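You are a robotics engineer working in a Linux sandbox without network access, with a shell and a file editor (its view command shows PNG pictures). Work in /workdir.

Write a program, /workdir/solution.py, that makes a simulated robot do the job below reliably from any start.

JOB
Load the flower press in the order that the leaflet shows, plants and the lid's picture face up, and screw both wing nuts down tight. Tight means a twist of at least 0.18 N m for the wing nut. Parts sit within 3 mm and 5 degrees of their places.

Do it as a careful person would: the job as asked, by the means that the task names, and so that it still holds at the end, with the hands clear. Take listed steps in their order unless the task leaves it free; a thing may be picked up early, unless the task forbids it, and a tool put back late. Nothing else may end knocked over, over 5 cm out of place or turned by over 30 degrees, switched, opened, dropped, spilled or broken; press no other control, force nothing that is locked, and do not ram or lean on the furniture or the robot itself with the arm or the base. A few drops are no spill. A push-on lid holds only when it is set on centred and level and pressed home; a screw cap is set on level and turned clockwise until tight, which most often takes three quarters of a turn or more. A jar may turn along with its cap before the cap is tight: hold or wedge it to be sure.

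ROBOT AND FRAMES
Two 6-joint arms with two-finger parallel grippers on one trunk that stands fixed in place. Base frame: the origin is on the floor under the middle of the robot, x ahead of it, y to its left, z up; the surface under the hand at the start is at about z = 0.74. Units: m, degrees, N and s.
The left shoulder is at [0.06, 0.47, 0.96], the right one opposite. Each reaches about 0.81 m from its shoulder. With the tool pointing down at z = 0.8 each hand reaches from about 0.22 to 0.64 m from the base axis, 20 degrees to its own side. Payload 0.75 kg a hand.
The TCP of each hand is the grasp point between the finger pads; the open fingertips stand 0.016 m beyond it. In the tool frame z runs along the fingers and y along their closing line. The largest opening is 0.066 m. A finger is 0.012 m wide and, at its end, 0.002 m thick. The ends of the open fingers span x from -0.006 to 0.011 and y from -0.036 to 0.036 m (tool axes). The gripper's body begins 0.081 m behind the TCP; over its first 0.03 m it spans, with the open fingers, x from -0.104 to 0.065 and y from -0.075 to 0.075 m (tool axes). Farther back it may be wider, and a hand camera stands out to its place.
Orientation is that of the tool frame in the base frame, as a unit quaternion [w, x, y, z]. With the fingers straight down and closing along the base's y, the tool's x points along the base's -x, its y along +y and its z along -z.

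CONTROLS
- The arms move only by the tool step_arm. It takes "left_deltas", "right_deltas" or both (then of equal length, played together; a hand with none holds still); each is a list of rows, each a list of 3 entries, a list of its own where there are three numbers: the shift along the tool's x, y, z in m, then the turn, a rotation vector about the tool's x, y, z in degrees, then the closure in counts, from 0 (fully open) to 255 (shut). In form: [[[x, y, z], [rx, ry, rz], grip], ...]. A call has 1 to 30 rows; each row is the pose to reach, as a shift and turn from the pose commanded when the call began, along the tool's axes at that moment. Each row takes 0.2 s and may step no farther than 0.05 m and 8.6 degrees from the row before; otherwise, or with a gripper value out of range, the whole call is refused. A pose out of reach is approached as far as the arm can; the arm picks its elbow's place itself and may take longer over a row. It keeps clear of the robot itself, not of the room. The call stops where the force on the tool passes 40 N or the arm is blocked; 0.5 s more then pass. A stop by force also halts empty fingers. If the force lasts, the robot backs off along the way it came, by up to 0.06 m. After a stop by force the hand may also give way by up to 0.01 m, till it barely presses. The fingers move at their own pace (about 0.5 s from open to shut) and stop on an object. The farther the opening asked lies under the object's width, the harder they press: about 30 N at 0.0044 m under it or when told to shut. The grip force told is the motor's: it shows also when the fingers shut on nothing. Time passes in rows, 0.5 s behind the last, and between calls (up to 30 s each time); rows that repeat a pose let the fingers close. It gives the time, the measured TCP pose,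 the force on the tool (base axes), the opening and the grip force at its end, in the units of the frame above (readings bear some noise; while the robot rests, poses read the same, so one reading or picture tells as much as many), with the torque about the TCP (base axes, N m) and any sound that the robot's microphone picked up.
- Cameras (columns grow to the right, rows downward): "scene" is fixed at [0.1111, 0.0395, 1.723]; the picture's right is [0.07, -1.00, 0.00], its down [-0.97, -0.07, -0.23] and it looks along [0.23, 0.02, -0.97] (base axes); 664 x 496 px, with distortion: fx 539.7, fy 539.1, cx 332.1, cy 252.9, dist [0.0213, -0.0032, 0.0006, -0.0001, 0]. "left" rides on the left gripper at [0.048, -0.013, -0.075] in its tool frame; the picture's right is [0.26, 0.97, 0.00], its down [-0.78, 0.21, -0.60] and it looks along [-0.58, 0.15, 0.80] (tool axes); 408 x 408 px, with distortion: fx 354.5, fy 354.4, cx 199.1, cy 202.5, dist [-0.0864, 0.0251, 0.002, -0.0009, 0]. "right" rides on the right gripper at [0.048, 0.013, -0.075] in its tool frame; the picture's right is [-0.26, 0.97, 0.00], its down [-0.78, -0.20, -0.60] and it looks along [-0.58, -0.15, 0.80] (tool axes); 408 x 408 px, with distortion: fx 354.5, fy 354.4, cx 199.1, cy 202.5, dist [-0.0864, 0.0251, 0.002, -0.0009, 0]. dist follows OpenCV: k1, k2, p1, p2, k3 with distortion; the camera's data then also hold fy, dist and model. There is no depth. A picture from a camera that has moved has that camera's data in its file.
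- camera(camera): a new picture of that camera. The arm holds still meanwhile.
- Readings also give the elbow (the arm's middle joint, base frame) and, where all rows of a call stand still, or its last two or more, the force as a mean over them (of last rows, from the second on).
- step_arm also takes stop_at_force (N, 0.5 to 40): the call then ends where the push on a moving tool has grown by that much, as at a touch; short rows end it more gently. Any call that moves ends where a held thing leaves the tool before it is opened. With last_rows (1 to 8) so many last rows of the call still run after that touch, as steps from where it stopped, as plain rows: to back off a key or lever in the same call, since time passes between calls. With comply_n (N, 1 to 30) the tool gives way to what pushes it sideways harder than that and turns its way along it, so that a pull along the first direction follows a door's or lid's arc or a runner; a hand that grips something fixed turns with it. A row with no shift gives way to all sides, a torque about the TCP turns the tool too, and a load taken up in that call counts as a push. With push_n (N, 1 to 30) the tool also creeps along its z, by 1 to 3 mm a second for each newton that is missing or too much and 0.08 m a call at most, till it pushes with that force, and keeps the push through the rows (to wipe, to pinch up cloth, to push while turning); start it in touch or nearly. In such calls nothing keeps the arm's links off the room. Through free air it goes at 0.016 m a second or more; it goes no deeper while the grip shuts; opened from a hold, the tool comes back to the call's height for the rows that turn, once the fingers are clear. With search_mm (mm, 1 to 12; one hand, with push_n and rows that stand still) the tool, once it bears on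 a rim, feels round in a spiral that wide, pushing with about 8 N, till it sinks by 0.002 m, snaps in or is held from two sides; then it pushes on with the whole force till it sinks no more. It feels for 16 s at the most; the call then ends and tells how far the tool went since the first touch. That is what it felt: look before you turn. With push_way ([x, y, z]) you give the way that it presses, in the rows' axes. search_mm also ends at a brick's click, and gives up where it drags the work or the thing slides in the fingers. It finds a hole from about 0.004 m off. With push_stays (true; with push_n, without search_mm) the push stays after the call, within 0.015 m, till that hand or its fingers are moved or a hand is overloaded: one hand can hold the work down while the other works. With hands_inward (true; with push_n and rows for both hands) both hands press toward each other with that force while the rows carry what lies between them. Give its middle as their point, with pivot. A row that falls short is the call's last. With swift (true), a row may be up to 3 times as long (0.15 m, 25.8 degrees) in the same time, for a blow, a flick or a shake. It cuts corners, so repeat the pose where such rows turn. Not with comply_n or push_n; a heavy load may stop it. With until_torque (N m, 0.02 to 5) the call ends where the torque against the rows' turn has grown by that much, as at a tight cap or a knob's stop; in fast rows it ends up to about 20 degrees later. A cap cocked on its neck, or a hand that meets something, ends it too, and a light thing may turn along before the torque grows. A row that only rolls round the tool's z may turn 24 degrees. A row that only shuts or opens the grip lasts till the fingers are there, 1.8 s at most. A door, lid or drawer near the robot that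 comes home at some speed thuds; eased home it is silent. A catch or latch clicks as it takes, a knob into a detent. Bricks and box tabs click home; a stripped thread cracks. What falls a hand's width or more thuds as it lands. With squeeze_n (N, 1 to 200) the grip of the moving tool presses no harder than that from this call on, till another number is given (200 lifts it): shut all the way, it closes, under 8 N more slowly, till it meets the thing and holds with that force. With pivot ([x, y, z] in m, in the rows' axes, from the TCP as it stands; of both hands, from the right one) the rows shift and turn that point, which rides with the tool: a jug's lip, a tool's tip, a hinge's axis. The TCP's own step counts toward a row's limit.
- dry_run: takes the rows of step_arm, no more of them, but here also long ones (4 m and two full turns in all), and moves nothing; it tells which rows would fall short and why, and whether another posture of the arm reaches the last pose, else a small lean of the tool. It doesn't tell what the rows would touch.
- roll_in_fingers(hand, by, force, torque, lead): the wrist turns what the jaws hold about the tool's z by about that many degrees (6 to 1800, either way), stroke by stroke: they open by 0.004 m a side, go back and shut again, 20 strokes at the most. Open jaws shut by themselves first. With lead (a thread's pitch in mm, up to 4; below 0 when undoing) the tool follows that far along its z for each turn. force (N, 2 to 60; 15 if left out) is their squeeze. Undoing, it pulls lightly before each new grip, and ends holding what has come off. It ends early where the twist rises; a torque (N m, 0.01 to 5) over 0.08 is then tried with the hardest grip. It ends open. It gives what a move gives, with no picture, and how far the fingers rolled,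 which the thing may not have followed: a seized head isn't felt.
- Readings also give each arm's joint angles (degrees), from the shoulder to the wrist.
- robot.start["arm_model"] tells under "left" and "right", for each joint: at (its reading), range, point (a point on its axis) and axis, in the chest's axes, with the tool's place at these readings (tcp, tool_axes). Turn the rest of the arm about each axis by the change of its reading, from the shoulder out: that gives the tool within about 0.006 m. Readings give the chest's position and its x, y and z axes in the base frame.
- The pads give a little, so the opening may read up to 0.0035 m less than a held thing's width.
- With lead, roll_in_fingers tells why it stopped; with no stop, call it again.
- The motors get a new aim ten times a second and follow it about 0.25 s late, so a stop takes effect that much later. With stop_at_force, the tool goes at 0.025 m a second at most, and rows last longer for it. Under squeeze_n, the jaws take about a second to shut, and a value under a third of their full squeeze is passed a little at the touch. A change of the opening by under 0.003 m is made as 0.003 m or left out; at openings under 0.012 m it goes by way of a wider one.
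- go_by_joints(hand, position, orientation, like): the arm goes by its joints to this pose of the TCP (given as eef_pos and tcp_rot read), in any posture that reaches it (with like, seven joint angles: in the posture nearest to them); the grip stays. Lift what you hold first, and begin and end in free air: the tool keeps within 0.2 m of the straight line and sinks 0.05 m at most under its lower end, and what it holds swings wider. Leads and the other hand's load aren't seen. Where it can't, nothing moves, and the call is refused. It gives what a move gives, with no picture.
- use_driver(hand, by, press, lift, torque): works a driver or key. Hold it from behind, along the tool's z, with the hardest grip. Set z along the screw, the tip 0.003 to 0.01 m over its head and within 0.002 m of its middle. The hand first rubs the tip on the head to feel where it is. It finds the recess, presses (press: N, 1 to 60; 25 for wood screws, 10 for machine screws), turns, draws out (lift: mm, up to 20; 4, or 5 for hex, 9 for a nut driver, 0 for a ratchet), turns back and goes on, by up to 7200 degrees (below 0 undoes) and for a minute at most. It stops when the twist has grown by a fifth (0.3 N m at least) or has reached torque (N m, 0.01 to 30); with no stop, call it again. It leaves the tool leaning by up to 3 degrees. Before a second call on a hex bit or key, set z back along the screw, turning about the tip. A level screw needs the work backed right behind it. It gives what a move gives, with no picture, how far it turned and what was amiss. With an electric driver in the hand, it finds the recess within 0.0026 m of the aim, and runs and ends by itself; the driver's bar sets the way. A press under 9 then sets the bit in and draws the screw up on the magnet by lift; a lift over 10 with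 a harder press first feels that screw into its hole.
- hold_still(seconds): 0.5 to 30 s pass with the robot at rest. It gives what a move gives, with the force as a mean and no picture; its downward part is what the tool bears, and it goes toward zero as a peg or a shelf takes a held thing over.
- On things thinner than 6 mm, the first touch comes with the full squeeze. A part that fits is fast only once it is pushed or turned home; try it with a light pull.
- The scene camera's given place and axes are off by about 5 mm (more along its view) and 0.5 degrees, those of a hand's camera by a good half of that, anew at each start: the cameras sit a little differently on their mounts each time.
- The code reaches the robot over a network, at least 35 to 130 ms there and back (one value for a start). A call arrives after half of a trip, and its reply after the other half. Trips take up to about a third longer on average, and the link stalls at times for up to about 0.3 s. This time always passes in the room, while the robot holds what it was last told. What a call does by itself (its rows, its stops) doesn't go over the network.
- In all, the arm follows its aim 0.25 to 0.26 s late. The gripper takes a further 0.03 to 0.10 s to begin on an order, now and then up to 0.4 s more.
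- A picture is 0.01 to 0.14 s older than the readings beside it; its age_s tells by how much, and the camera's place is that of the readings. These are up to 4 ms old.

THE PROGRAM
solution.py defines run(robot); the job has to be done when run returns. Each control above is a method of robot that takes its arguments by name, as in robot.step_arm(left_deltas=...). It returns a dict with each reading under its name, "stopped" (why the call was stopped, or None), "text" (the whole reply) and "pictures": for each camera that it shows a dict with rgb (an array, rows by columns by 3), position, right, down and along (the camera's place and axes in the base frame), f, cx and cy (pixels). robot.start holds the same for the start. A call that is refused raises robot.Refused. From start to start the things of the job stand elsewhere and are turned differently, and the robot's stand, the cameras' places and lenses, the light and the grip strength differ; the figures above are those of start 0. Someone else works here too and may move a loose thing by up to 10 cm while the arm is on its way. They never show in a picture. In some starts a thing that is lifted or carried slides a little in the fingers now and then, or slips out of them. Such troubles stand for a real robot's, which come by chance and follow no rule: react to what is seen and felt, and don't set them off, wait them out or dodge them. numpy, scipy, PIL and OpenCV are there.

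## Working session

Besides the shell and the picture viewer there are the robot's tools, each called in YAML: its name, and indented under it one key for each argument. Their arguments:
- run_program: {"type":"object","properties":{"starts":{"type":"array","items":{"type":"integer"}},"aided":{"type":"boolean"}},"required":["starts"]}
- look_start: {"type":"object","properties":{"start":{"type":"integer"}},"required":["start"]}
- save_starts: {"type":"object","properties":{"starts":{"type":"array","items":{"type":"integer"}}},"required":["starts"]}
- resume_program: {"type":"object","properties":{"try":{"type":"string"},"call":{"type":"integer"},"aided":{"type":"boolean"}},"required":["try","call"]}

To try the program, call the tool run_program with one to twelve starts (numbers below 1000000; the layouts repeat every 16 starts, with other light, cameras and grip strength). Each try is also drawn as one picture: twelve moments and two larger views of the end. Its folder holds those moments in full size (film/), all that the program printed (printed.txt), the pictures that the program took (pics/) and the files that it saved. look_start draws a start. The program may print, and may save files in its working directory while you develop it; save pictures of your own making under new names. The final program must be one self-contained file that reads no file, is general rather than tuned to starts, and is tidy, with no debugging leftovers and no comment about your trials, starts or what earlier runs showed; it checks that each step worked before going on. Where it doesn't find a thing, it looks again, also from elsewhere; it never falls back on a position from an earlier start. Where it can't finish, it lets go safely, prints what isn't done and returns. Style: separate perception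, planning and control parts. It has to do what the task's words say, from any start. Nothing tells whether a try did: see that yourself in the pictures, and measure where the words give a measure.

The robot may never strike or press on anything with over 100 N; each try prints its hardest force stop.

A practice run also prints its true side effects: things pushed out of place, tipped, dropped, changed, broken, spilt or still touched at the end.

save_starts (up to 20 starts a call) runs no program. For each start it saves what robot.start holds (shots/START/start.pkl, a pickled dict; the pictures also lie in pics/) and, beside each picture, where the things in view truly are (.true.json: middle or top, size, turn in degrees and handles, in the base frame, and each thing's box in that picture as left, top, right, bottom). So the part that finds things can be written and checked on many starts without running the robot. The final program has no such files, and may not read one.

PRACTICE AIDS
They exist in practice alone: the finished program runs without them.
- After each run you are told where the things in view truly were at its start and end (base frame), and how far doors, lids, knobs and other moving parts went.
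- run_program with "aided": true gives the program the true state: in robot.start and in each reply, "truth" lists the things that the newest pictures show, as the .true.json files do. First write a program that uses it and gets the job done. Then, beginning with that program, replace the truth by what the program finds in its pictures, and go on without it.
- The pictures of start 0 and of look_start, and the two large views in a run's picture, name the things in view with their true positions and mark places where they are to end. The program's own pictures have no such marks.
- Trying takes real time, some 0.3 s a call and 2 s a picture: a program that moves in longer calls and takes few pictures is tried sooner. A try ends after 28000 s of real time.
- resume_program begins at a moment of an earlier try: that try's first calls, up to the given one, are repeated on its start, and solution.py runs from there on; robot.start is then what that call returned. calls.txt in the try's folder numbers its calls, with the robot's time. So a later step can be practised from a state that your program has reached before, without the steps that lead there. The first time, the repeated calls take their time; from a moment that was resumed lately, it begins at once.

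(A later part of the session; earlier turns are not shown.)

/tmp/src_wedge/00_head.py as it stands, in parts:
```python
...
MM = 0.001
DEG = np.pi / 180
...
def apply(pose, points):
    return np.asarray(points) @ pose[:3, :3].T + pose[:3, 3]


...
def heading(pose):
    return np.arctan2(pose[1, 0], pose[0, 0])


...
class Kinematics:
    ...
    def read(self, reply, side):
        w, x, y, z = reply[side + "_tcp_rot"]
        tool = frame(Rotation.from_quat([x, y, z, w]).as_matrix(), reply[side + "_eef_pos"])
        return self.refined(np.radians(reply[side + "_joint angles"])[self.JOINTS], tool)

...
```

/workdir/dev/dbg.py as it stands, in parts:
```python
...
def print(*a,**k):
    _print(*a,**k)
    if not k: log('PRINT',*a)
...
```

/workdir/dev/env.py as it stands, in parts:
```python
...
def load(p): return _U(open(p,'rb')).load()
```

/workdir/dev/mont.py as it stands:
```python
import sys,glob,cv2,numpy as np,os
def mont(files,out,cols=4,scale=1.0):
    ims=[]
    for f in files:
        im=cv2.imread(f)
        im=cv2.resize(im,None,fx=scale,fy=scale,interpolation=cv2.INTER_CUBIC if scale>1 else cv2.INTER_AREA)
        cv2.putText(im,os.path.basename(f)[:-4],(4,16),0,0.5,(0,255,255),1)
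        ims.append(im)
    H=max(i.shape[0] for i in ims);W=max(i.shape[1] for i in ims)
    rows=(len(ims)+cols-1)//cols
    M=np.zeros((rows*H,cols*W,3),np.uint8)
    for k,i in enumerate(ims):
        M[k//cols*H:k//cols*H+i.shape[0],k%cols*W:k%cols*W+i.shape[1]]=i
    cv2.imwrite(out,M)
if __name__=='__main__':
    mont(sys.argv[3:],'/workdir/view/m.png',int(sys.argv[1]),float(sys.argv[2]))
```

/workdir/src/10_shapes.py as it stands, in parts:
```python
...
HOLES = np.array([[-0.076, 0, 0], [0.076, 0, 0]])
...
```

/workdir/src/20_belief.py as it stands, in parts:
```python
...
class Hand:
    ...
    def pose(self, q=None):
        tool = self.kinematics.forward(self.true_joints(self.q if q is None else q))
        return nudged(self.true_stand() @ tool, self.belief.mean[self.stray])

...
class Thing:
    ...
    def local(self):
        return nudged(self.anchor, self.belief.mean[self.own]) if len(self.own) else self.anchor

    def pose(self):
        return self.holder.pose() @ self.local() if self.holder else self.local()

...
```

```bash
cd /workdir; cat dev/st.sh; cat dev/dbg.py; ls runs | tail -15; grep -n "Trying\|While" runs/047_*/printed.txt | cut -c1-170
```

```text
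#!/bin/bash
# st.sh run from to : compact log
awk -v a=$2 -v b=$3 '$1>=a && $1<=b' /workdir/runs/$1/log.txt | grep -v "pic \|aim\|miss\|_SEARCH\|  bear" | sed -e 's/ \+/ /g' -e 's/| board.*//' -e 's/; the commanded pose.*//' | cut -c1-${4:-170}


# ---------------- debugging aids
import pickle, time, traceback
np.set_printoptions(precision=1, suppress=True, linewidth=200)
KIND={'corrugated card':'card','pansy blotter':'pansy','fern blotter':'fern','flower press lid':'lid','wing nut':'nut','flower press base':'base'}
def md(t): return t/spread(1,1)
DBG=dict(prof=True,n=0,truth=None,calls=0,save=True,depth=0,t=0)
def log(*a):
    with open('log.txt','a') as f: print('%4d %4.0f'%(DBG['calls'],DBG['t']),' '*DBG['depth'],*a,file=f)
_print=print
def print(*a,**k):
    _print(*a,**k)
    if not k: log('PRINT',*a)
def draw(view,fit=None,sc=2):
    im=cv2.resize((255*(view.image[:,:,::-1]/255)**.75).astype(np.uint8),None,fx=sc,fy=sc,interpolation=cv2.INTER_CUBIC)
    for e in (fit.edges if fit else []):
        if not len(e.points): continue
        u=view.project(apply(e.thing.pose(),e.points))
        for q,o in zip(u,fit.agreeing[e.thing]): cv2.circle(im,tuple(np.round(((q+.5)*sc-.5)*16).astype(int)),14,(255,255,0) if o else (255,0,255),-1,cv2.LINE_AA,4)
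    return im
def _view(self,name):
    r=self.robot.camera(camera=name);DBG['calls']+=1;t=r.get('truth');DBG['truth']=(t['things'] if isinstance(t,dict) else t) or []
    if DBG.get('rec') is not None: DBG['rec'].append(dict(cam=name,pic=r['pictures'][name],q={s:h.q for s,h in self.scene.hands.items()},gap={s:h.gap for s,h in self.scene.hands.items()},truth=DBG['truth']))
    v=View(r['pictures'][name],self.scene.cameras[name]);v.name=name;DBG['n']+=1;v.n=DBG['calls'];v.truth=DBG['truth'];return v
Rig.view=_view
_call=Rig.call
def call(self,name,**a):
    DBG['calls']+=1;r=_call(self,name,**a);DBG['t']=r['time_s'];return r
Rig.call=call
def vs_truth(sc,things,T):
    out=[];b=[t for t in T if t['name']=='flower press board']
    off=np.r_[np.array(b[0]['centre'][:2])-sc.board.pose()[:2,3],0] if b else DBG.get('off',np.zeros(3));DBG['off']=off
    for p in things:
        c=apply(p.pose(),NUT.middle if p.kind=='nut' else (0,0,.011) if p.kind=='base' else (0,0,-p.shape.thickness/2))+off
        C=[t for t in T if KIND.get(t['name'])==p.kind]
        if not C: continue
        t=min(C,key=lambda t:np.linalg.norm(t['centre']-c))
        out.append('%s%s y%.0f t%.0f/%d'%(p.kind,((c-t['centre'])/MM).round().astype(int),wrapped(heading(p.pose())-t['yaw']*DEG,np.pi)/DEG,slant(p.pose())/DEG,t['tilt']))
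    return ' '.join(out)
_reg=Scene.register
def reg(self,view,*a,**k):
    f=_reg(self,view,*a,**k)
    log('pic',view.name,'FAILED' if f is None else '%.2f %d | '%f.share()+' '.join('%s %d/%d'%(t.kind,*c) for t,c in f.support.items() if c[1]>14 and t.kind not in('rest','board')))
    if DBG['save']: cv2.imwrite('v%04d_%s.jpg'%(view.n,view.name),draw(view,f,1.5),[cv2.IMWRITE_JPEG_QUALITY,85])
    return f
Scene.register=reg
_follow=Scene.follow
def follow(self,views,doubts):
    try: _follow(self,views,doubts)
    finally:
        if views[0].truth: log('  vs',vs_truth(self,doubts,[t for v in views for t in v.truth]))
Scene.follow=follow
class _P(pickle.Pickler):
    def persistent_id(self,o):
        for k,v in _SH.items():
            if o is v: return k
        if isinstance(o,type) and globals().get(o.__name__) is o and o.__module__==Scene.__module__: return o.__name__
_SH=dict(NUT=NUT,BASE=BASE,BOARD=BOARD,REST=REST,**{'PLATES["%s"]'%k:v for k,v in PLATES.items()})
class _U(pickle.Unpickler):
    def persistent_load(self,k): return eval(k,globals())
def dump(job,name):
    with open(name+'.pkl','wb') as f: _P(f).dump((job.scene,{s:(a.command,a.bias,a.closure) for s,a in job.arms.items()},{k:v for k,v in job.__dict__.items() if k not in('rig','scene','arms')},DBG['calls']))
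def short(a):
    if isinstance(a,Thing): return '%s@%s'%(a.kind,(a.pose()[:3,3]/MM).round().astype(int))+(' t%.0f'%(slant(a.pose())/DEG))
    if isinstance(a,Grip): return 'grip(%s w%.0f lean%.0f x%.0f c%.1f)'%(a.side,a.width/MM,slant(a.tool@DOWN)/DEG,apply(a.tool,FINGERTIP)[0]/MM,a.cost)+('->%s t%.0f lean%.0f'%((a.goal[:3,3]/MM).round().astype(int),slant(a.goal)/DEG,slant(a.goal@a.tool@DOWN)/DEG) if a.goal is not None else '')
    if isinstance(a,np.ndarray): return str(a[:3,3]/MM) if a.shape==(4,4) else ''
    return str(a) if isinstance(a,(str,int,float,bool,np.bool_)) else ''
def traced(cls,*names):
    for name in names:
        def wrap(fn,name):
            def f(self,*a,**k):
                log(name.upper(),*[short(x) for x in a]);DBG['depth']+=2
                try: r=fn(self,*a,**k)
                except Trouble as e:
                    log('!!',str(e)[:200]);raise
                finally: DBG['depth']-=2
                if name in('survey','examine'):
                    log('=>',*[short(p) for p in [self.scene.base]+self.scene.pieces if p not in self.scene.stack and (name=='survey' or p is a[0])])
                    if DBG['truth']: log('  vs',vs_truth(self.scene,[p for p in self.scene.pieces if p not in self.scene.stack and (name=='survey' or p is a[0])],DBG.get('scene_truth',[])if name=='survey' else DBG['truth']))
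                if name in('_search','seat','stroke','tighten','find_press'): log('->',r)
                return r
            return f
        setattr(cls,name,wrap(getattr(cls,name),name))
traced(Worker,'survey','examine','take','set_down','hold_over_bolts','recover')
traced(Job,'load','move_nut','start_nut','screw_down','stroke','tighten','slide_press','check_nuts','put_aside')
traced(Scene,'_search','seat','find_press')
_survey=Worker.survey
def survey(self,*a,**k):
    name='survey%04d'%DBG['calls'];dump(self,name);DBG['rec']=[]
    try: _survey(self,*a,**k)
    finally: pickle.dump(DBG['rec'],open(name+'_views.pkl','wb'));DBG['rec']=None
Worker.survey=survey
_f2=Scene._fit_to
def _ft(self,sights,things):
    r=_f2(self,sights,things)
    if len(things)==1 and things[0] not in self.pieces: log('pic cand',short(things[0]),'share %.2f'%r)
    return r
Scene._fit_to=_ft
_v2=Rig.view
def _view2(self,name):
    v=_v2(self,name)
    if name=='scene': DBG['scene_truth']=v.truth
    return v
Rig.view=_view2
_thread=Worker.thread
def thread(self,thing,grip,place,bores,depth,gone_on):
    def g(at):
        r=gone_on(at);log('AT',at.ravel()/MM,r);return r
    return _thread(self,thing,grip,place,bores,depth,g)
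Worker.thread=thread
_off=Arm.off_aim
def off_aim(self,m):
    r=_off(self,m);import sys
    if sys._getframe(1).f_code.co_name=='hold_over_bolts' or abs(m.mean(0)).max()>1e-9:
        l,o,a=self.way_down();log('miss' if sys._getframe(1).f_code.co_name=='hold_over_bolts' else '  aim',np.c_[(m-np.outer(m[:,2],l))@o,(m-np.outer(m[:,2],l))@a,m[:,2]].ravel()/MM,'%.2f'%r)
    return r
Arm.off_aim=off_aim
def TT(r):
    t=r.get('truth');t=(t['things'] if isinstance(t,dict) else t) or []
    b=[x for x in t if x['name']=='flower press base'];mm=lambda x:(np.array(x['centre'])*1000).round().astype(int)
    if not b: return ''
    return 'base %s y%.0f '%(mm(b[0]),b[0]['yaw'])+' '.join('| nut%d z%d rel %.0f'%(x['centre'][1]<b[0]['centre'][1],mm(x)[2],(x['yaw']-b[0]['yaw'])%360) for x in t if x['name']=='wing nut' and x['centre'][2]>.78)+''.join(' | board %s y%.0f'%(mm(x)[:2],x['yaw']) for x in t if x['name']=='flower press board')
_twist=Arm.twist
def twist(self):
    t=_twist(self)
    if DBG.get('tw')!=DBG['calls']: DBG['tw']=DBG['calls'];log('twist %.2f wind %.0f gap %.1f z%.1f'%(t,self.wind()/DEG,self.hand.gap/MM,apply(self.hand.pose(),FINGERTIP)[2]/MM),self.rig.reply[self.side+'_ft_force'],TT(self.rig.reply))
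    return t
Arm.twist=twist
_push=Arm.bear_on
def bear_on(self,push,angle=0,**o):
    _push(self,push,angle,**o)
    if not angle: log('  bear',push,'z%.1f'%(apply(self.hand.pose(),FINGERTIP)[2]/MM),self.rig.reply[self.side+'_ft_force'],TT(self.rig.reply))
Arm.bear_on=bear_on
_step=Job.step
def step(self):
    dump(self,'s%04d'%DBG['calls']);t0=time.time();_step(self)
Job.step=step
_send=Arm.send
def send(self,poses,**o):
    try: return _send(self,poses,**o)
    finally:
        r=self.rig.reply;extra=' '.join(l for l in r['text'].split('\n') if not (l.startswith('stops so far') and not r['stopped']) and not l.startswith(('left_','right_','time_s','chest','left joints allow','right joints allow')))[:300]
        with open('moves.txt','a') as f: f.write('%d %s n%d q %s cmd-q %s F %s gap %.1f %s\n'%(DBG['calls'],self.side[0],len(poses),self.hand.q/DEG,(self.kinematics.posture(poses[-1])-self.hand.q)/DEG,r[self.side+'_ft_force'],self.hand.gap*1000,extra))
        if extra.strip(): log('TEXT',extra[:200])
Arm.send=send
_run=run
def run(robot):
    import cProfile;t0=time.time();pr=cProfile.Profile() if DBG.get('prof') else None
    if pr: pr.enable()
    try: _run(robot)
    except Exception: print(traceback.format_exc()[-900:])
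    if pr: pr.disable();pr.dump_stats('prof.out')
    print('calls',DBG['calls'],'robot s %.0f'%DBG['t'],'real s %.0f'%(time.time()-t0),'cpu %.0f'%time.process_time())
def resume_from(path):
    def init(self,robot):
        self.rig=rig=Rig.__new__(Rig);rig.robot=robot;rig.scene,A,rest,DBG['calls']=_U(open(path,'rb')).load();rig.reply=robot.start;rig.arms={s:Arm(rig,s) for s in SIDES}
        for s,a in rig.arms.items(): a.command,a.bias,a.closure=A[s]
        self.scene,self.arms=rig.scene,rig.arms;self.__dict__.update(rest);keep=set(self.examined);survey=Job.survey
        def once(self,*a,**k): Job.survey=survey;self.examined|=keep
        Job.survey=once
    Job.__init__=init
043_start24
044_start24
045_start24
047_start100
047_start101
047_start102
047_start103
047_start104
047_start108
047_start109
047_start110
047_start111
047_start96
047_start97
047_start98
runs/047_start100/printed.txt:1:Trying again, as the left arm was stopped in row 24 (left hand): the held thing left the tool; the commanded pose is now the measured one
runs/047_start100/printed.txt:2:Trying again, as a nut is not where it was
runs/047_start100/printed.txt:3:Trying again, as a nut is not where it was
runs/047_start100/printed.txt:4:Trying again, as a nut is not where it was
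runs/047_start100/printed.txt:5:Trying again, as a nut is not where it was
runs/047_start100/printed.txt:6:Trying again, as a nut is not where it was
runs/047_start101/printed.txt:1:Trying again, as the press is not to be seen
runs/047_start102/printed.txt:1:Trying again, as the left arm was stopped in row 8 (left hand): the held thing left the tool; the commanded pose is now the measured one
runs/047_start102/printed.txt:2:Trying again, as the left arm was stopped in row 11 (left hand): the held thing left the tool; the commanded pose is now the measured one
runs/047_start102/printed.txt:3:Trying again, as the left arm was stopped in row 7 (left hand): the held thing left the tool; the commanded pose is now the measured one
runs/047_start102/printed.txt:4:Trying again, as a wing nut has turned in the fingers
runs/047_start102/printed.txt:5:Trying again, as a wing nut binds before it is down
runs/047_start104/printed.txt:1:Trying again, as the pansy is not where it was
runs/047_start104/printed.txt:2:Trying again, as no free way for the right arm
runs/047_start104/printed.txt:3:Trying again, as the left arm cannot reach
runs/047_start104/printed.txt:4:Trying again, as a wing nut binds before it is down
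runs/047_start104/printed.txt:5:Trying again, as the left arm was stopped in row 8 (left hand): the force on the tool passed its limit at 45 N (the readings are from afte
runs/047_start104/printed.txt:6:Trying again, as the press is not to be seen
runs/047_start104/printed.txt:7:Trying again, as the press is not to be seen
runs/047_start104/printed.txt:8:Trying again, as the press is not to be seen
runs/047_start104/printed.txt:9:Trying again, as the press is not to be seen
runs/047_start108/printed.txt:1:Trying again, as the left arm was stopped in row 5 (left hand): the held thing left the tool; the commanded pose is now the measured one
runs/047_start108/printed.txt:2:Trying again, as a wing nut binds before it is down
runs/047_start109/printed.txt:1:Trying again, as the left arm was stopped in row 9 (left hand): the held thing left the tool; the commanded pose is now the measured one
runs/047_start109/printed.txt:2:Trying again, as the left arm was stopped in row 4 (left hand): the force on the tool passed its limit at 42 N (the readings are from afte
runs/047_start109/printed.txt:3:Trying again, as the left arm was stopped in row 5 (left hand): the force on the tool passed its limit at 44 N (the readings are from afte
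runs/047_start109/printed.txt:4:Trying again, as the left arm was stopped in row 4 (left hand): the force on the tool passed its limit at 42 N (the readings are from afte
runs/047_start109/printed.txt:5:Trying again, as the left arm was stopped in row 5 (left hand): the force on the tool passed its limit at 44 N (the readings are from afte
runs/047_start109/printed.txt:6:Trying again, as the left arm was stopped in row 5 (left hand): the force on the tool passed its limit at 40 N (the readings are from afte
runs/047_start109/printed.txt:7:Trying again, as the left arm was stopped in row 5 (left hand): the force on the tool passed its limit at 41 N (the readings are from afte
runs/047_start110/printed.txt:1:Trying again, as the left hand does not hold what it should
runs/047_start111/printed.txt:1:Trying again, as no free way for the right arm
runs/047_start111/printed.txt:2:Trying again, as a wing nut is out of reach
runs/047_start111/printed.txt:3:Trying again, as a wing nut is out of reach
runs/047_start111/printed.txt:4:Trying again, as a wing nut is out of reach
runs/047_start111/printed.txt:5:Trying again, as a wing nut is out of reach
runs/047_start111/printed.txt:6:Trying again, as a wing nut is out of reach
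runs/047_start111/printed.txt:7:Trying again, as a wing nut is out of reach
runs/047_start96/printed.txt:1:Trying again, as the nut is not where it was
runs/047_start96/printed.txt:2:Trying again, as the base is not where it was
runs/047_start96/printed.txt:3:While letting go: the left arm was stopped in row 10 (left hand): the force on the tool passed its limit at 44 N (the readings are from aft
runs/047_start96/printed.txt:4:Trying again, as the left arm fell short of a pose
runs/047_start96/printed.txt:5:Trying again, as the left arm fell short of a pose
runs/047_start96/printed.txt:6:Trying again, as the left arm fell short of a pose
runs/047_start96/printed.txt:7:Trying again, as the left arm was stopped in row 22 (left hand): the arm was blocked (hand on something outside); the commanded pose is now
runs/047_start96/printed.txt:8:Trying again, as the press is not to be seen
runs/047_start96/printed.txt:9:Trying again, as the press is not to be seen
runs/047_start96/printed.txt:10:Trying again, as the press is not to be seen
runs/047_start96/printed.txt:11:Trying again, as the press is not to be seen
runs/047_start96/printed.txt:12:Trying again, as the press is not to be seen
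runs/047_start97/printed.txt:1:Trying again, as a wing nut binds before it is down
runs/047_start97/printed.txt:2:Trying again, as the left arm was stopped in row 16 (left hand): the held thing left the tool; the commanded pose is now the measured one
runs/047_start97/printed.txt:3:Trying again, as the left arm was stopped in row 24 (left hand): the arm was blocked; the commanded pose is now the measured one
runs/047_start97/printed.txt:4:Trying again, as the press is not to be seen
runs/047_start97/printed.txt:5:Trying again, as the press is not to be seen
runs/047_start97/printed.txt:6:Trying again, as the press is not to be seen
runs/047_start97/printed.txt:7:Trying again, as the press is not to be seen
runs/047_start97/printed.txt:8:Trying again, as the press is not to be seen
runs/047_start98/printed.txt:1:Trying again, as the lid is not where it was
runs/047_start98/printed.txt:2:Trying again, as the base is not where it was
runs/047_start98/printed.txt:3:While letting go: the left arm was stopped in row 10 (left hand): the force on the tool passed its limit at 51 N (the readings are from aft
runs/047_start98/printed.txt:4:Trying again, as the press is not to be seen
runs/047_start98/printed.txt:5:Trying again, as the press is not to be seen
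runs/047_start98/printed.txt:6:Trying again, as the press is not to be seen
runs/047_start98/printed.txt:7:Trying again, as the press is not to be seen
runs/047_start98/printed.txt:8:Trying again, as the press is not to be seen
```

```bash
cd /workdir; for s in 97 102 104 108; do echo == $s; grep -n -A14 "CHECK_NUTS" runs/047_start$s/log.txt | grep -v "pic " | head -12 | cut -c1-170; done; dev/st.sh 047_start97 860 1100 150 | grep -v twist | head -70
```

```text
== 97
738: 951 2002  CHECK_NUTS
739- 951 2002    EXAMINE nut@[509 244 786] t0
743- 956 2010    => nut@[509 244 786] t0
744- 956 2010      vs nut[-1  1  0] y0 t0/0
745- 956 2010    EXAMINE nut@[511  92 786] t1
749- 963 2030    => nut@[511  92 785] t0
750- 963 2030      vs nut[ 0  0 -1] y1 t0/0
751- 963 2030    !! a wing nut binds before it is down
752- 963 2030  PRINT Trying again, as a wing nut binds before it is down
== 102
944:1264 2907  CHECK_NUTS
945-1264 2907    EXAMINE nut@[503 293 786] t0
949-1269 2917    => nut@[504 293 786] t0
950-1269 2917      vs nut[0 0 0] y-1 t0/0
951-1269 2917    EXAMINE nut@[504 141 787] t1
955-1274 2927    => nut@[504 140 785] t0
956-1274 2927      vs nut[ 0 -1 -1] y1 t0/0
957-1274 2927    !! a wing nut binds before it is down
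958-1274 2927  PRINT Trying again, as a wing nut binds before it is down
--
1053:1406 3182  CHECK_NUTS
1054-1406 3182    EXAMINE nut@[501 293 786] t0
== 104
838:1128 2501  CHECK_NUTS
839-1128 2501    EXAMINE nut@[493 196 786] t0
843-1133 2510    => nut@[493 197 786] t1
844-1133 2510      vs nut[-1  1  0] y1 t1/0
845-1133 2510    EXAMINE nut@[492  44 786] t1
849-1138 2521    => nut@[493  43 786] t0
850-1138 2521      vs nut[ 2 -1  0] y-3 t0/0
851-1138 2521    !! a wing nut binds before it is down
852-1138 2521  PRINT Trying again, as a wing nut binds before it is down
== 108
728: 922 2050  CHECK_NUTS
729- 922 2050    EXAMINE nut@[499 162 785] t0
733- 927 2060    => nut@[499 162 786] t0
734- 927 2060      vs nut[-1  1  0] y-2 t0/0
735- 927 2060    EXAMINE nut@[504   9 786] t1
739- 933 2075    => nut@[504   9 785] t0
740- 933 2075      vs nut[ 1  0 -1] y-0 t0/0
741- 933 2075    !! a wing nut binds before it is down
742- 933 2075  PRINT Trying again, as a wing nut binds before it is down
--
813:1046 2312  CHECK_NUTS
814-1046 2312    EXAMINE nut@[500 162 786] t1
 861 1821 STROKE 
 864 1838 -> False
 870 1850 -> True
 877 1859 STROKE 
 880 1874 -> False
 886 1886 -> True
 893 1895 STROKE 
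 896 1909 -> False
 902 1921 -> True
 908 1929 STROKE 
 909 1934 TEXT stopped in row 11 (left hand): the torque grew by the amount asked
 909 1934 TIGHTEN 
 920 1947 -> True
 920 1947 -> True
 928 1959 FIND_PRESS 
 928 1959 -> True
 928 1959 SLIDE_PRESS [0. 0. 0.]
 933 1971 vs base[-1 1 0] y-1 t0/0
 935 1974 vs base[-1 0 0] y-1 t0/0
 951 2002 FIND_PRESS 
 951 2002 -> True
 951 2002 CHECK_NUTS
 951 2002 EXAMINE nut@[509 244 786] t0
 956 2010 => nut@[509 244 786] t0
 956 2010 vs nut[-1 1 0] y0 t0/0
 956 2010 EXAMINE nut@[511 92 786] t1
 963 2030 => nut@[511 92 785] t0
 963 2030 vs nut[ 0 0 -1] y1 t0/0
 963 2030 !! a wing nut binds before it is down
 963 2030 PRINT Trying again, as a wing nut binds before it is down
 963 2030 RECOVER
 969 2042 SURVEY
 991 2100 FIND_PRESS 
 991 2100 -> True
 991 2100 => base@[509 168 758] t0 nut@[509 244 787] t0 nut@[513 91 786] t6
 991 2100 vs nut[-1 1 1] y-0 t0/0 nut[ 0 -1 0] y7 t6/0
 991 2100 EXAMINE nut@[513 91 786] t6
 998 2133 => nut@[514 90 785] t0
 998 2133 vs nut[ 2 -1 -1] y-0 t0/0
 998 2133 MOVE_NUT nut@[514 90 785] t0 left
 998 2133 TAKE nut@[514 90 785] t0 grip(left w40 lean12 x0 c0.9)->[334 167 746] t0 lean12
1003 2148 vs nut[ 0 0 -1] y1 t0/0
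1005 2150 vs nut[0 0 0] y1 t0/0
1012 2158 -> True
1012 2158 vs nut[ 5 -2 -7] y-2 t16/15
1012 2158 SET_DOWN nut@[515 88 814] t16 grip(left w40 lean6 x-2 c0.0)->[334 167 746] t0 lean6
1013 2164 TEXT stopped in row 16 (left hand): the held thing left the tool
1013 2164 !! the left arm was stopped in row 16 (left hand): the held thing left the tool
1013 2164 !! the left arm was stopped in row 16 (left hand): the held thing left the tool
1013 2164 PRINT Trying again, as the left arm was stopped in row 16 (left hand): the held thing left the tool
1013 2164 RECOVER
1022 2182 SURVEY
1044 2242 FIND_PRESS 
1044 2242 -> True
1044 2242 => base@[408 183 758] t0 nut@[333 167 787] t0 nut@[483 201 787] t7
1044 2242 vs nut[-1 0 1] y17 t0/0 nut[0 0 1] y1 t7/0
1044 2242 EXAMINE nut@[483 201 787] t7
1050 2274 => nut@[482 200 786] t0
1050 2274 vs nut[0 1 0] y0 t0/0
1050 2274 SCREW_DOWN 1 left -inf
1054 2282 vs base[0 0 0] y-0 t0/0
1056 2285 vs base[0 0 0] y-0 t0/0
1065 2296 STROKE 
1066 2297 TEXT stopped in row 4 (left hand): the torque grew by the amount asked
1066 2297 TIGHTEN 
1077 2310 -> True
1077 2310 -> True
1085 2322 FIND_PRESS 
1085 2322 -> True
1085 2322 SLIDE_PRESS [0. 0. 0.]
```

```bash
cd /workdir; cat dev/env.py; awk '$1>=928 && $1<=998' runs/047_start97/log.txt | cut -c1-190; ls runs/047_start97/ | grep -v "^v0" | head -80 | tr '\n' ' '
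```

```text
import glob,pickle,sys,time,os
import numpy as np
for f in sorted(glob.glob('/workdir/src/*.py')): exec(compile(open(f).read(),f,'exec'))
np.set_printoptions(precision=2,suppress=True,linewidth=220)
KIND={'corrugated card':'card','pansy blotter':'pansy','fern blotter':'fern','flower press lid':'lid'}
def things_of(t): return t['things'] if isinstance(t,dict) else t
def data(s): return pickle.load(open(glob.glob(f'/workdir/runs/011_start{s}/data.pkl')[0],'rb'))
STARTS=[0,1,2,4,5,6,8,9,13,14,15,40]
def draw(view,fit=None,sc=2,box=None):
    im=cv2.resize((255*(view.image[:,:,::-1]/255)**.75).astype(np.uint8),None,fx=sc,fy=sc,interpolation=cv2.INTER_CUBIC)
    for e in (fit.edges if fit else []):
        if not len(e.points): continue
        u=view.project(apply(e.thing.pose(),e.points));ok=e.found&(abs(e.misses(view.camera.pose(),e.thing.pose()))<1)
        for q,o in zip(u,ok): cv2.circle(im,tuple(np.round(((q+.5)*sc-.5)*16).astype(int)),14,(255,255,0) if o else (255,0,255),-1,cv2.LINE_AA,4)
    return im
def sheet(ims,cols,out='/workdir/view/m.png'):
    H=max(i.shape[0] for i in ims);W=max(i.shape[1] for i in ims);M=np.zeros(((len(ims)+cols-1)//cols*H,cols*W,3),np.uint8)
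    for k,i in enumerate(ims): M[k//cols*H:k//cols*H+i.shape[0],k%cols*W:k%cols*W+i.shape[1]]=i
    cv2.imwrite(out,M)
def md(t): return t/spread(1,1)
class _U(pickle.Unpickler):
    def persistent_load(self,k): return eval(k,globals())
def load(p): return _U(open(p,'rb')).load()
 928 1959    pic scene 0.96 526 | 
 928 1959    pic left 1.00 263 | 
 928 1959    FIND_PRESS 
 928 1959    -> True
 928 1959  SLIDE_PRESS [0. 0. 0.]
 933 1971    pic left 0.89 276 | lid 74/96 nut 67/78
 933 1971    pic scene 0.98 630 | base 46/51 lid 72/72 nut 77/80
 933 1971      vs base[-1  1  0] y-1 t0/0
 935 1974    pic left 0.85 277 | lid 79/103 nut 67/90
 935 1974      vs base[-1  0  0] y-1 t0/0
 938 1977    pic left 0.78 248 | lid 75/116 nut 70/91
 951 2002    pic scene 0.98 511 | 
 951 2002    pic left 0.99 267 | 
 951 2002    FIND_PRESS 
 951 2002    -> True
 951 2002  CHECK_NUTS
 951 2002    EXAMINE nut@[509 244 786] t0
 953 2004      pic left 0.85 444 | base 24/70 lid 134/143 nut 61/82
 955 2010      pic left 0.69 172 | base 20/61 lid 75/110
 956 2010      pic left 0.69 236 | base 31/61 lid 61/110 nut 76/96
 956 2010    => nut@[509 244 786] t0
 956 2010      vs nut[-1  1  0] y0 t0/0
 956 2010    EXAMINE nut@[511  92 786] t1
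 958 2016      pic left 0.82 261 | lid 47/94
 962 2030      pic left 0.73 178 | base 10/38 lid 67/99
 963 2030      pic left 0.73 247 | base 13/38 lid 63/99 nut 70/94
 963 2030    => nut@[511  92 785] t0
 963 2030      vs nut[ 0  0 -1] y1 t0/0
 963 2030    !! a wing nut binds before it is down
 963 2030  PRINT Trying again, as a wing nut binds before it is down
 963 2030  RECOVER
 969 2042  SURVEY
 973 2052    pic scene 0.92 901 | base 67/82 lid 154/155 nut 67/91 nut 70/91
 976 2060    pic left 0.95 857 | base 60/71 lid 132/146 nut 76/82 nut 64/82
 978 2064    pic left 0.91 725 | base 39/71 lid 131/144 nut 74/81 nut 65/82
 980 2067    pic left 0.88 617 | base 28/70 lid 137/148 nut 75/84 nut 61/82
 985 2084    pic right 0.93 719 | base 47/70 lid 150/154 nut 48/61 nut 65/78
 987 2088    pic right 0.90 485 | base 20/43 lid 123/125 nut 47/71
 989 2091    pic right 0.90 623 | base 37/69 lid 153/155 nut 48/61 nut 66/77
 991 2100    FIND_PRESS 
 991 2100    -> True
 991 2100  => base@[509 168 758] t0 nut@[509 244 787] t0 nut@[513  91 786] t6
 991 2100    vs nut[-1  1  1] y-0 t0/0 nut[ 0 -1  0] y7 t6/0
 991 2100  EXAMINE nut@[513  91 786] t6
 995 2128    pic left 0.93 227 | lid 107/120
 997 2133    pic left 0.91 184 | lid 52/64
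 998 2133    pic left 0.70 142 | lid 39/64
 998 2133  => nut@[514  90 785] t0
 998 2133    vs nut[ 2 -1 -1] y-0 t0/0
 998 2133  MOVE_NUT nut@[514  90 785] t0 left
 998 2133    TAKE nut@[514  90 785] t0 grip(left w40 lean12 x0 c0.9)->[334 167 746] t0 lean12
calls.txt film film.png log.txt moves.txt pics printed.txt prof.out s0023.pkl s0057.pkl s0097.pkl s0136.pkl s0182.pkl s0224.pkl s0271.pkl s0314.pkl s0322.pkl s0330.pkl s0355.pkl s0362.pkl s0388.pkl s0394.pkl s0418.pkl s0427.pkl s0574.pkl s0714.pkl s0813.pkl s0928.pkl s0951.pkl s0991.pkl s0998.pkl s1044.pkl s1050.pkl s1085.pkl solution.py survey0000.pkl survey0000_views.pkl survey0250.pkl survey0250_views.pkl survey0969.pkl survey0969_views.pkl survey1022.pkl survey1022_views.pkl survey1102.pkl survey1102_views.pkl survey1129.pkl survey1129_views.pkl survey1156.pkl survey1156_views.pkl survey1183.pkl survey1183_views.pkl survey1210.pkl survey1210_views.pkl v1002_left.jpg v1003_scene.jpg v1005_left.jpg v1008_left.jpg v1010_left.jpg v1012_left.jpg v1026_scene.jpg v1029_left.jpg v1031_left.jpg v1033_left.jpg v1038_right.jpg v1040_right.jpg v1042_right.jpg v1047_left.jpg v1049_left.jpg v1050_left.jpg v1053_left.jpg v1054_scene.jpg v1056_left.jpg v1061_left.jpg v1084_scene.jpg v1085_left.jpg v1088_left.jpg v1089_scene.jpg v1091_left.jpg v1094_left.jpg v1105_scene.jpg 
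```

```bash
cd /workdir; export OMP_NUM_THREADS=1; cat > /tmp/a.py <<'E'
exec(open('dev/env.py').read())
for run,p in (('047_start97','s0951'),('047_start97','survey0969'),('047_start97','s0991'),('047_start97','s0998'),('047_start108','s0922')):
    sc,A,rest,c=load(f'runs/{run}/{p}.pkl')
    print(run,p,'bolts',apply(sc.base.pose(),HOLES)[:,:2].ravel()/MM,'yaw',heading(sc.base.pose())/DEG,[(n.pose()[:3,3]/MM,n.holder is sc.base) for n in sc.pieces if n.kind=='nut'], 'lid',sc.stack[-1].local()[:3,3]/MM,heading(sc.stack[-1].local())/DEG)
V=pickle.load(open('runs/047_start97/survey0969_views.pkl','rb'))
for t in V[0]['truth']: print(t['name'],t['centre'],t['yaw'])
E
python3 /tmp/a.py; python3 dev/mont.py 3 0.8 runs/047_start97/v095[356]_left.jpg runs/047_start97/v09{58,62,63}_left.jpg
```

```text
047_start97 s0951 bolts [508.76 243.91 508.88  91.91] yaw -89.9552992507495 [(array([509.48, 243.86, 785.87]), True), (array([510.74,  92.13, 786.53]), True)] lid [ 0.74  1.04 27.65] 0.008209620389842331
047_start97 survey0969 bolts [508.82 243.82 508.9   91.82] yaw -89.96923053306327 [(array([508.86, 244.14, 786.33]), True), (array([511.35,  91.61, 785.47]), False)] lid [ 0.72  1.01 27.62] 0.020242065305808285
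047_start97 s0991 bolts [508.89 244.1  509.07  92.1 ] yaw -89.9332769080819 [(array([508.87, 244.36, 786.52]), True), (array([512.67,  91.41, 785.66]), False)] lid [ 0.65  0.9  27.59] 0.03315545954318706
047_start97 s0998 bolts [508.88 244.12 509.04  92.12] yaw -89.94119391333888 [(array([508.86, 244.37, 786.53]), True), (array([513.85,  90.  , 785.48]), False)] lid [ 0.65  0.9  27.59] 0.0338265787807294
047_start108 s0922 bolts [499.58 161.55 502.68   9.58] yaw -88.82858059373585 [(array([499.21, 161.68, 785.45]), True), (array([503.89,   9.39, 786.42]), True)] lid [ 0.93  0.4  27.48] -0.08007570533755667
flower press base [0.506, 0.157, 0.769] -89.0
corrugated card [0.505, 0.156, 0.766] -89.0
pansy blotter [0.505, 0.156, 0.763] -89.0
corrugated card [0.505, 0.156, 0.76] -89.0
fern blotter [0.505, 0.157, 0.769] -89.0
corrugated card [0.505, 0.156, 0.772] -89.0
flower press lid [0.505, 0.157, 0.78] -90.0
wing nut [0.505, 0.233, 0.796] 70.0
wing nut [0.507, 0.081, 0.796] -127.0
```

View /workdir/view/m.png

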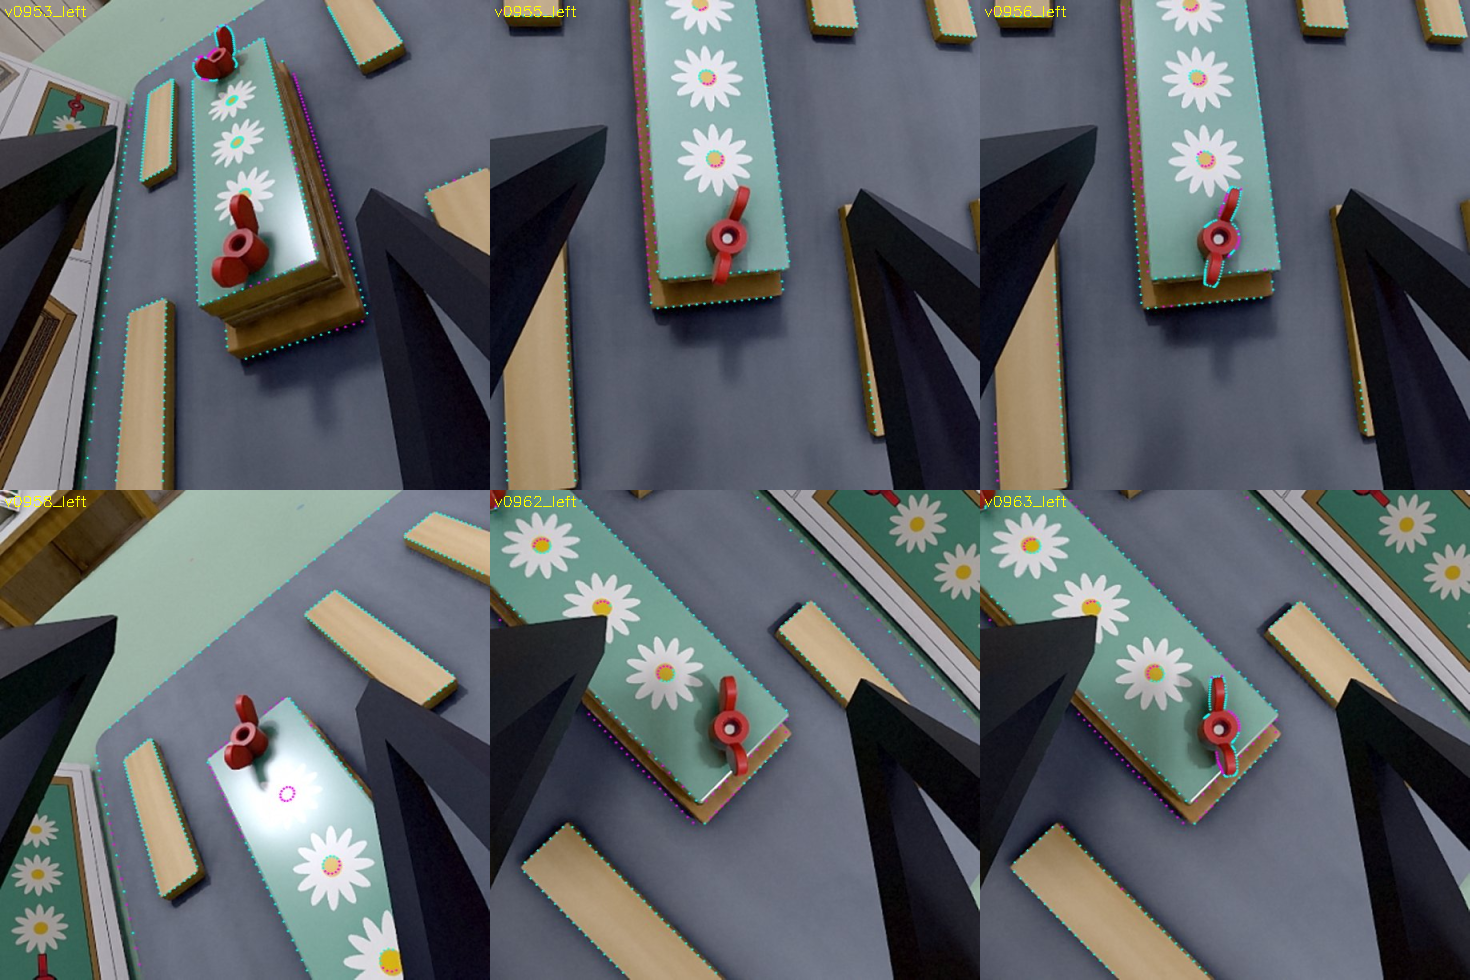

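```bash
cd /workdir; ls runs/047_start97/film; python3 -c "
from PIL import Image
im=Image.open('runs/047_start97/film.png');print(im.size)"; ls start0/pics; python3 -c "
import json,glob
for f in glob.glob('shots/0/pics/*scene.true.json'): print(json.dumps(json.load(open(f)))[:2500])"
```

```text
00_0s.png
01_106s.png
02_286s.png
03_511s.png
04_905s.png
05_1204s.png
06_1627s.png
07_1959s.png
08_2148s.png
09_2322s.png
10_2506s.png
11_2718s.png
(1280, 1000)
000_left.json
000_left.png
000_right.json
000_right.png
000_scene.json
000_scene.png
{"time_s": 0.0, "things": [{"name": "flower press base", "centre": [0.455, 0.105, 0.769], "size": [0.2, 0.064, 0.046], "yaw": -90.0, "tilt": 0, "foot_top_z": [0.746, 0.792], "box": [259, 174, 367, 212]}, {"name": "corrugated card", "centre": [0.28, 0.22, 0.757], "size": [0.18, 0.056, 0.004], "yaw": -89.0, "tilt": 0, "foot_top_z": [0.755, 0.759], "box": [192, 259, 293, 295]}, {"name": "pansy blotter", "centre": [0.28, -0.01, 0.756], "size": [0.18, 0.056, 0.002], "yaw": -91.0, "tilt": 0, "foot_top_z": [0.755, 0.757], "box": [318, 267, 419, 305]}, {"name": "corrugated card", "centre": [0.368, 0.22, 0.757], "size": [0.18, 0.056, 0.004], "yaw": -91.0, "tilt": 0, "foot_top_z": [0.755, 0.759], "box": [198, 212, 298, 250]}, {"name": "fern blotter", "centre": [0.368, -0.01, 0.756], "size": [0.18, 0.056, 0.002], "yaw": -89.0, "tilt": 0, "foot_top_z": [0.755, 0.757], "box": [322, 223, 420, 256]}, {"name": "corrugated card", "centre": [0.54, 0.22, 0.757], "size": [0.18, 0.056, 0.004], "yaw": -88.0, "tilt": 0, "foot_top_z": [0.755, 0.759], "box": [212, 132, 305, 161]}, {"name": "flower press lid", "centre": [0.332, 0.013, 0.763], "size": [0.18, 0.056, 0.012], "yaw": 58.0, "tilt": 0, "foot_top_z": [0.757, 0.769], "box": [309, 217, 407, 297]}, {"name":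 "wing nut", "centre": [0.458, 0.309, 0.753], "size": [0.04, 0.016, 0.021], "yaw": -91.0, "tilt": 96, "foot_top_z": [0.74, 0.766], "box": [196, 184, 217, 190]}, {"name": "wing nut", "centre": [0.544, -0.11, 0.753], "size": [0.04, 0.016, 0.021], "yaw": 91.0, "tilt": 118, "foot_top_z": [0.741, 0.765], "box": [417, 150, 438, 162]}, {"name": "flower press board", "centre": [0.405, 0.105, 0.747], "size": [0.47, 0.36, 0.015], "yaw": -90.0, "tilt": 0, "foot_top_z": [0.74, 0.755], "box": [177, 126, 438, 321]}, {"name": "flower press leaflet", "centre": [0.69, 0.105, 0.873], "size": [0.42, 0.193, 0.265], "yaw": -90.0, "tilt": 0, "foot_top_z": [0.74, 1.005], "box": [195, 0, 451, 133]}]}
```

View /workdir/runs/047_start97/film.png

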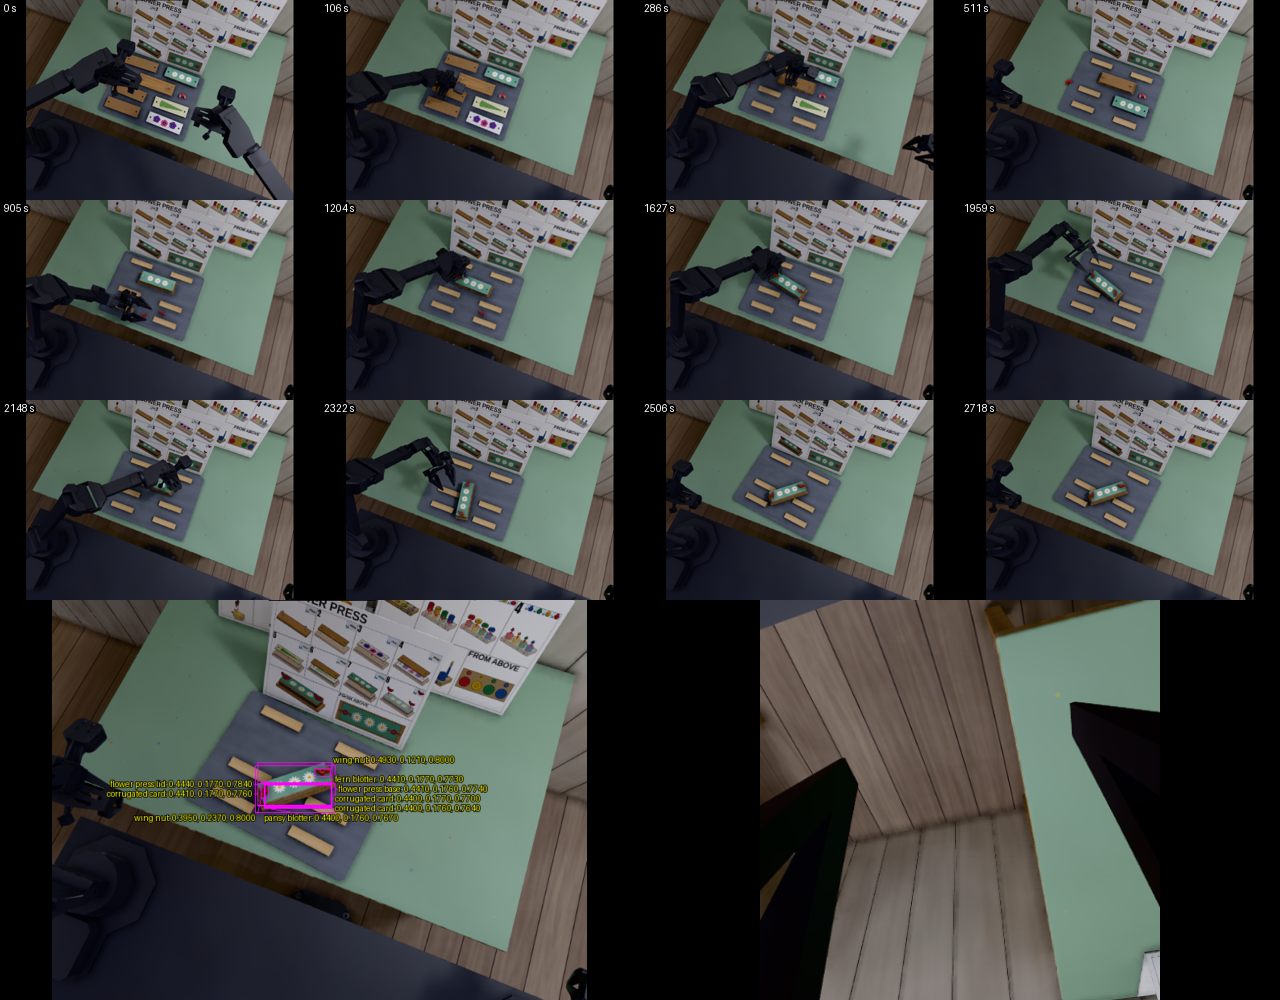

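```bash
cd /workdir; awk '$1>=596 && $1<=620' runs/047_start96/log.txt | cut -c1-150 | tail -14; echo ....;  awk '$1>=700 && $1<=740' runs/047_start96/log.txt | grep -v "aim" | cut -c1-150; echo ...; grep -n "base is not" -B14 runs/047_start98/log.txt | grep -v aim | head -16| cut -c1-150;  grep -n "lid is not" -B10 runs/047_start98/log.txt | grep -v aim | head -12| cut -c1-150
```

```text
 613 1334    pic left 1.00 273 | nut 93/93
 613 1334    FIND_PRESS 
 613 1334    -> True
 613 1334  START_NUT nut@[360 300 746] t0 1 left
 613 1334    TAKE nut@[360 300 746] t0 grip(left w40 lean0 x0 c0.0)
 618 1344      pic left 0.79 150 | lid 31/41 nut 41/71
 618 1344      pic scene 0.96 849 | base 70/81 lid 164/169 nut 93/108
 618 1344      _SEARCH nut@[360 300 746] t0 [360.  299.9 746. ] 
 618 1344      -> False
 618 1344        vs nut[-64  49   0] y4 t0/0
 618 1344      !! the nut is not where it was
 618 1344    !! the nut is not where it was
 618 1344  PRINT Trying again, as the nut is not where it was
 618 1344  RECOVER
....
 700 1536      pic left 0.99 183 | nut 79/81
 700 1536        vs nut[ 0 -2 -1] y1 t2/0
 700 1536    HOLD_OVER_BOLTS nut@[239  91 791] t2 grip(left w40 lean0 x0 c0.0) [76.  0. 34.] 
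 706 1555      pic left 0.87 334 | lid 82/123 nut 57/62 nut 78/80
 706 1555      pic right 0.81 557 | base 36/70 lid 96/126 nut 24/48 nut 51/79
 706 1555        vs base[-1 -1  0] y1 t0/0 nut[0 0 0] y2 t1/2
 714 1571      pic left 0.81 298 | lid 61/126 nut 50/53 nut 79/80
 714 1571      pic right 0.75 500 | base 36/70 lid 48/132 nut 25/44 nut 62/78
 714 1571        vs nut[ 0  0 -1] y1 t0/2
 714 1571      miss [ 0.7 -0.3 -1.1] 1.06
 717 1573    pic left 0.89 331 | base 13/20 lid 99/126 nut 41/46 nut 78/79
 717 1573    pic right 0.88 467 | base 59/70 nut 22/36 nut 65/81
 717 1573      vs nut[ 1  0 -1] y1 t0/2 base[-1  0  0] y1 t0/0
 717 1573    AT [ 2.6  0.4 -0.3] False
 718 1576    HOLD_OVER_BOLTS nut@[416  40 795] t2 grip(left w40 lean0 x0 c0.0) [76.  0. 34.] 
 720 1576      pic left 0.88 350 | lid 93/123 nut 63/66 nut 78/79
 720 1576      pic right 0.79 541 | base 52/70 lid 67/123 nut 33/58 nut 58/81
 720 1576        vs base[-1  1  0] y0 t0/0 nut[ 0  0 -1] y1 t2/3
 726 1586      pic left 0.88 324 | lid 95/123 nut 46/50 nut 78/79
 726 1586      pic right 0.78 535 | base 52/70 lid 59/130 nut 31/50 nut 59/81
 726 1586        vs nut[ 0  1 -1] y1 t1/1
 726 1586      miss [-0.3 -0.2 -0.9] 0.62
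 729 1588    pic left 0.75 237 | lid 64/129 nut 26/38 nut 77/80
 729 1588    pic right 0.73 480 | base 18/70 lid 52/124 nut 23/32 nut 56/82
 729 1588      vs nut[ 1  0 -1] y0 t2/3 base[ 1  2 -2] y0 t0/3
 729 1588    AT [2.2 1.3 0.1] False
 730 1590    HOLD_OVER_BOLTS nut@[414  42 793] t3 grip(left w40 lean0 x0 c0.0) [76.  -0.7 34. ] 
 732 1590      pic left 0.70 197 | lid 46/126 nut 80/81
 732 1590      pic right 0.74 455 | lid 42/131 nut 16/49 nut 59/80
 732 1590      _SEARCH base@[413 116 758] t0 [415.8 115.8 758. ] 
 732 1590        FIND_PRESS 
 732 1590        -> False
 732 1590      -> False
 732 1590        vs base[ 0 -1 -2] y1 t0/4 nut[1 0 0] y1 t4/4
 732 1590      !! the base is not where it was
 732 1590    !! the base is not where it was
 732 1590  PRINT Trying again, as the base is not where it was
 732 1590  RECOVER
 736 1607    TEXT stops so far: 1, the hardest at 44 N stopped in row 10 (left hand): the force on the tool passed its limit at 44 N (the readings are
 736 1607    PRINT While letting go: the left arm was stopped in row 10 (left hand): the force on the tool passed its limit at 44 N (the readings are 
...
403- 485 1062      -> True
404- 485 1062    -> True
405- 485 1062    pic left 0.87 139 | lid 22/24 nut 79/80
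406- 485 1062    pic right 0.90 465 | lid 124/131 nut 59/80 nut 67/78
407- 485 1062      vs nut[0 0 1] y0 t1/0 base[-1  1  0] y0 t0/0
408- 485 1062    AT [ 0.6  2.4 -0. ] False
409- 486 1066    HOLD_OVER_BOLTS nut@[492 138 794] t1 grip(left w40 lean0 x0 c0.0) [-76.   -0.7  34. ] 
410- 488 1066      pic left 0.87 130 | lid 7/21 nut 80/80
411- 488 1066      pic right 0.73 397 | base 7/19 lid 54/144 nut 53/80 nut 68/78
412- 488 1066      _SEARCH base@[496  64 758] t0 [498.2  59.9 758. ] 
413- 488 1066        FIND_PRESS 
414- 488 1066        -> False
415- 488 1066      -> False
416- 488 1066        vs base[-1  2 -1] y-0 t0/1 nut[1 1 0] y-0 t0/1
417: 488 1066      !! the base is not where it was
418: 488 1066    !! the base is not where it was
221- 258  563    vs lid[ 0 -1  0] y0 t0/0 nut[-2 -1  0] y4 t93/96 nut[0 0 0] y0 t86/96
222- 258  563  LOAD grip(left w56 lean24 x0 c2.2)->[500  59 786] t0 lean24 lid@[322 -52 767] t0
223- 258  563    TAKE lid@[322 -52 767] t0 grip(left w56 lean24 x0 c2.2)->[500  59 786] t0 lean24
224- 263  584      pic left 0.84 120 | lid 86/107
225- 263  584      pic scene 0.97 452 | base 31/31 lid 77/86 nut 105/105
226- 263  584        vs lid[ 0 -1  0] y0 t0/0
227- 265  586      pic left 0.62 82 | lid 81/117
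228- 265  586      _SEARCH lid@[322 -52 767] t0 [321.6 -51.4 766.9] 
229- 265  586      -> False
230- 265  586        vs lid[ 0 -1  0] y0 t0/0
231: 265  586      !! the lid is not where it was
232: 265  586    !! the lid is not where it was
```

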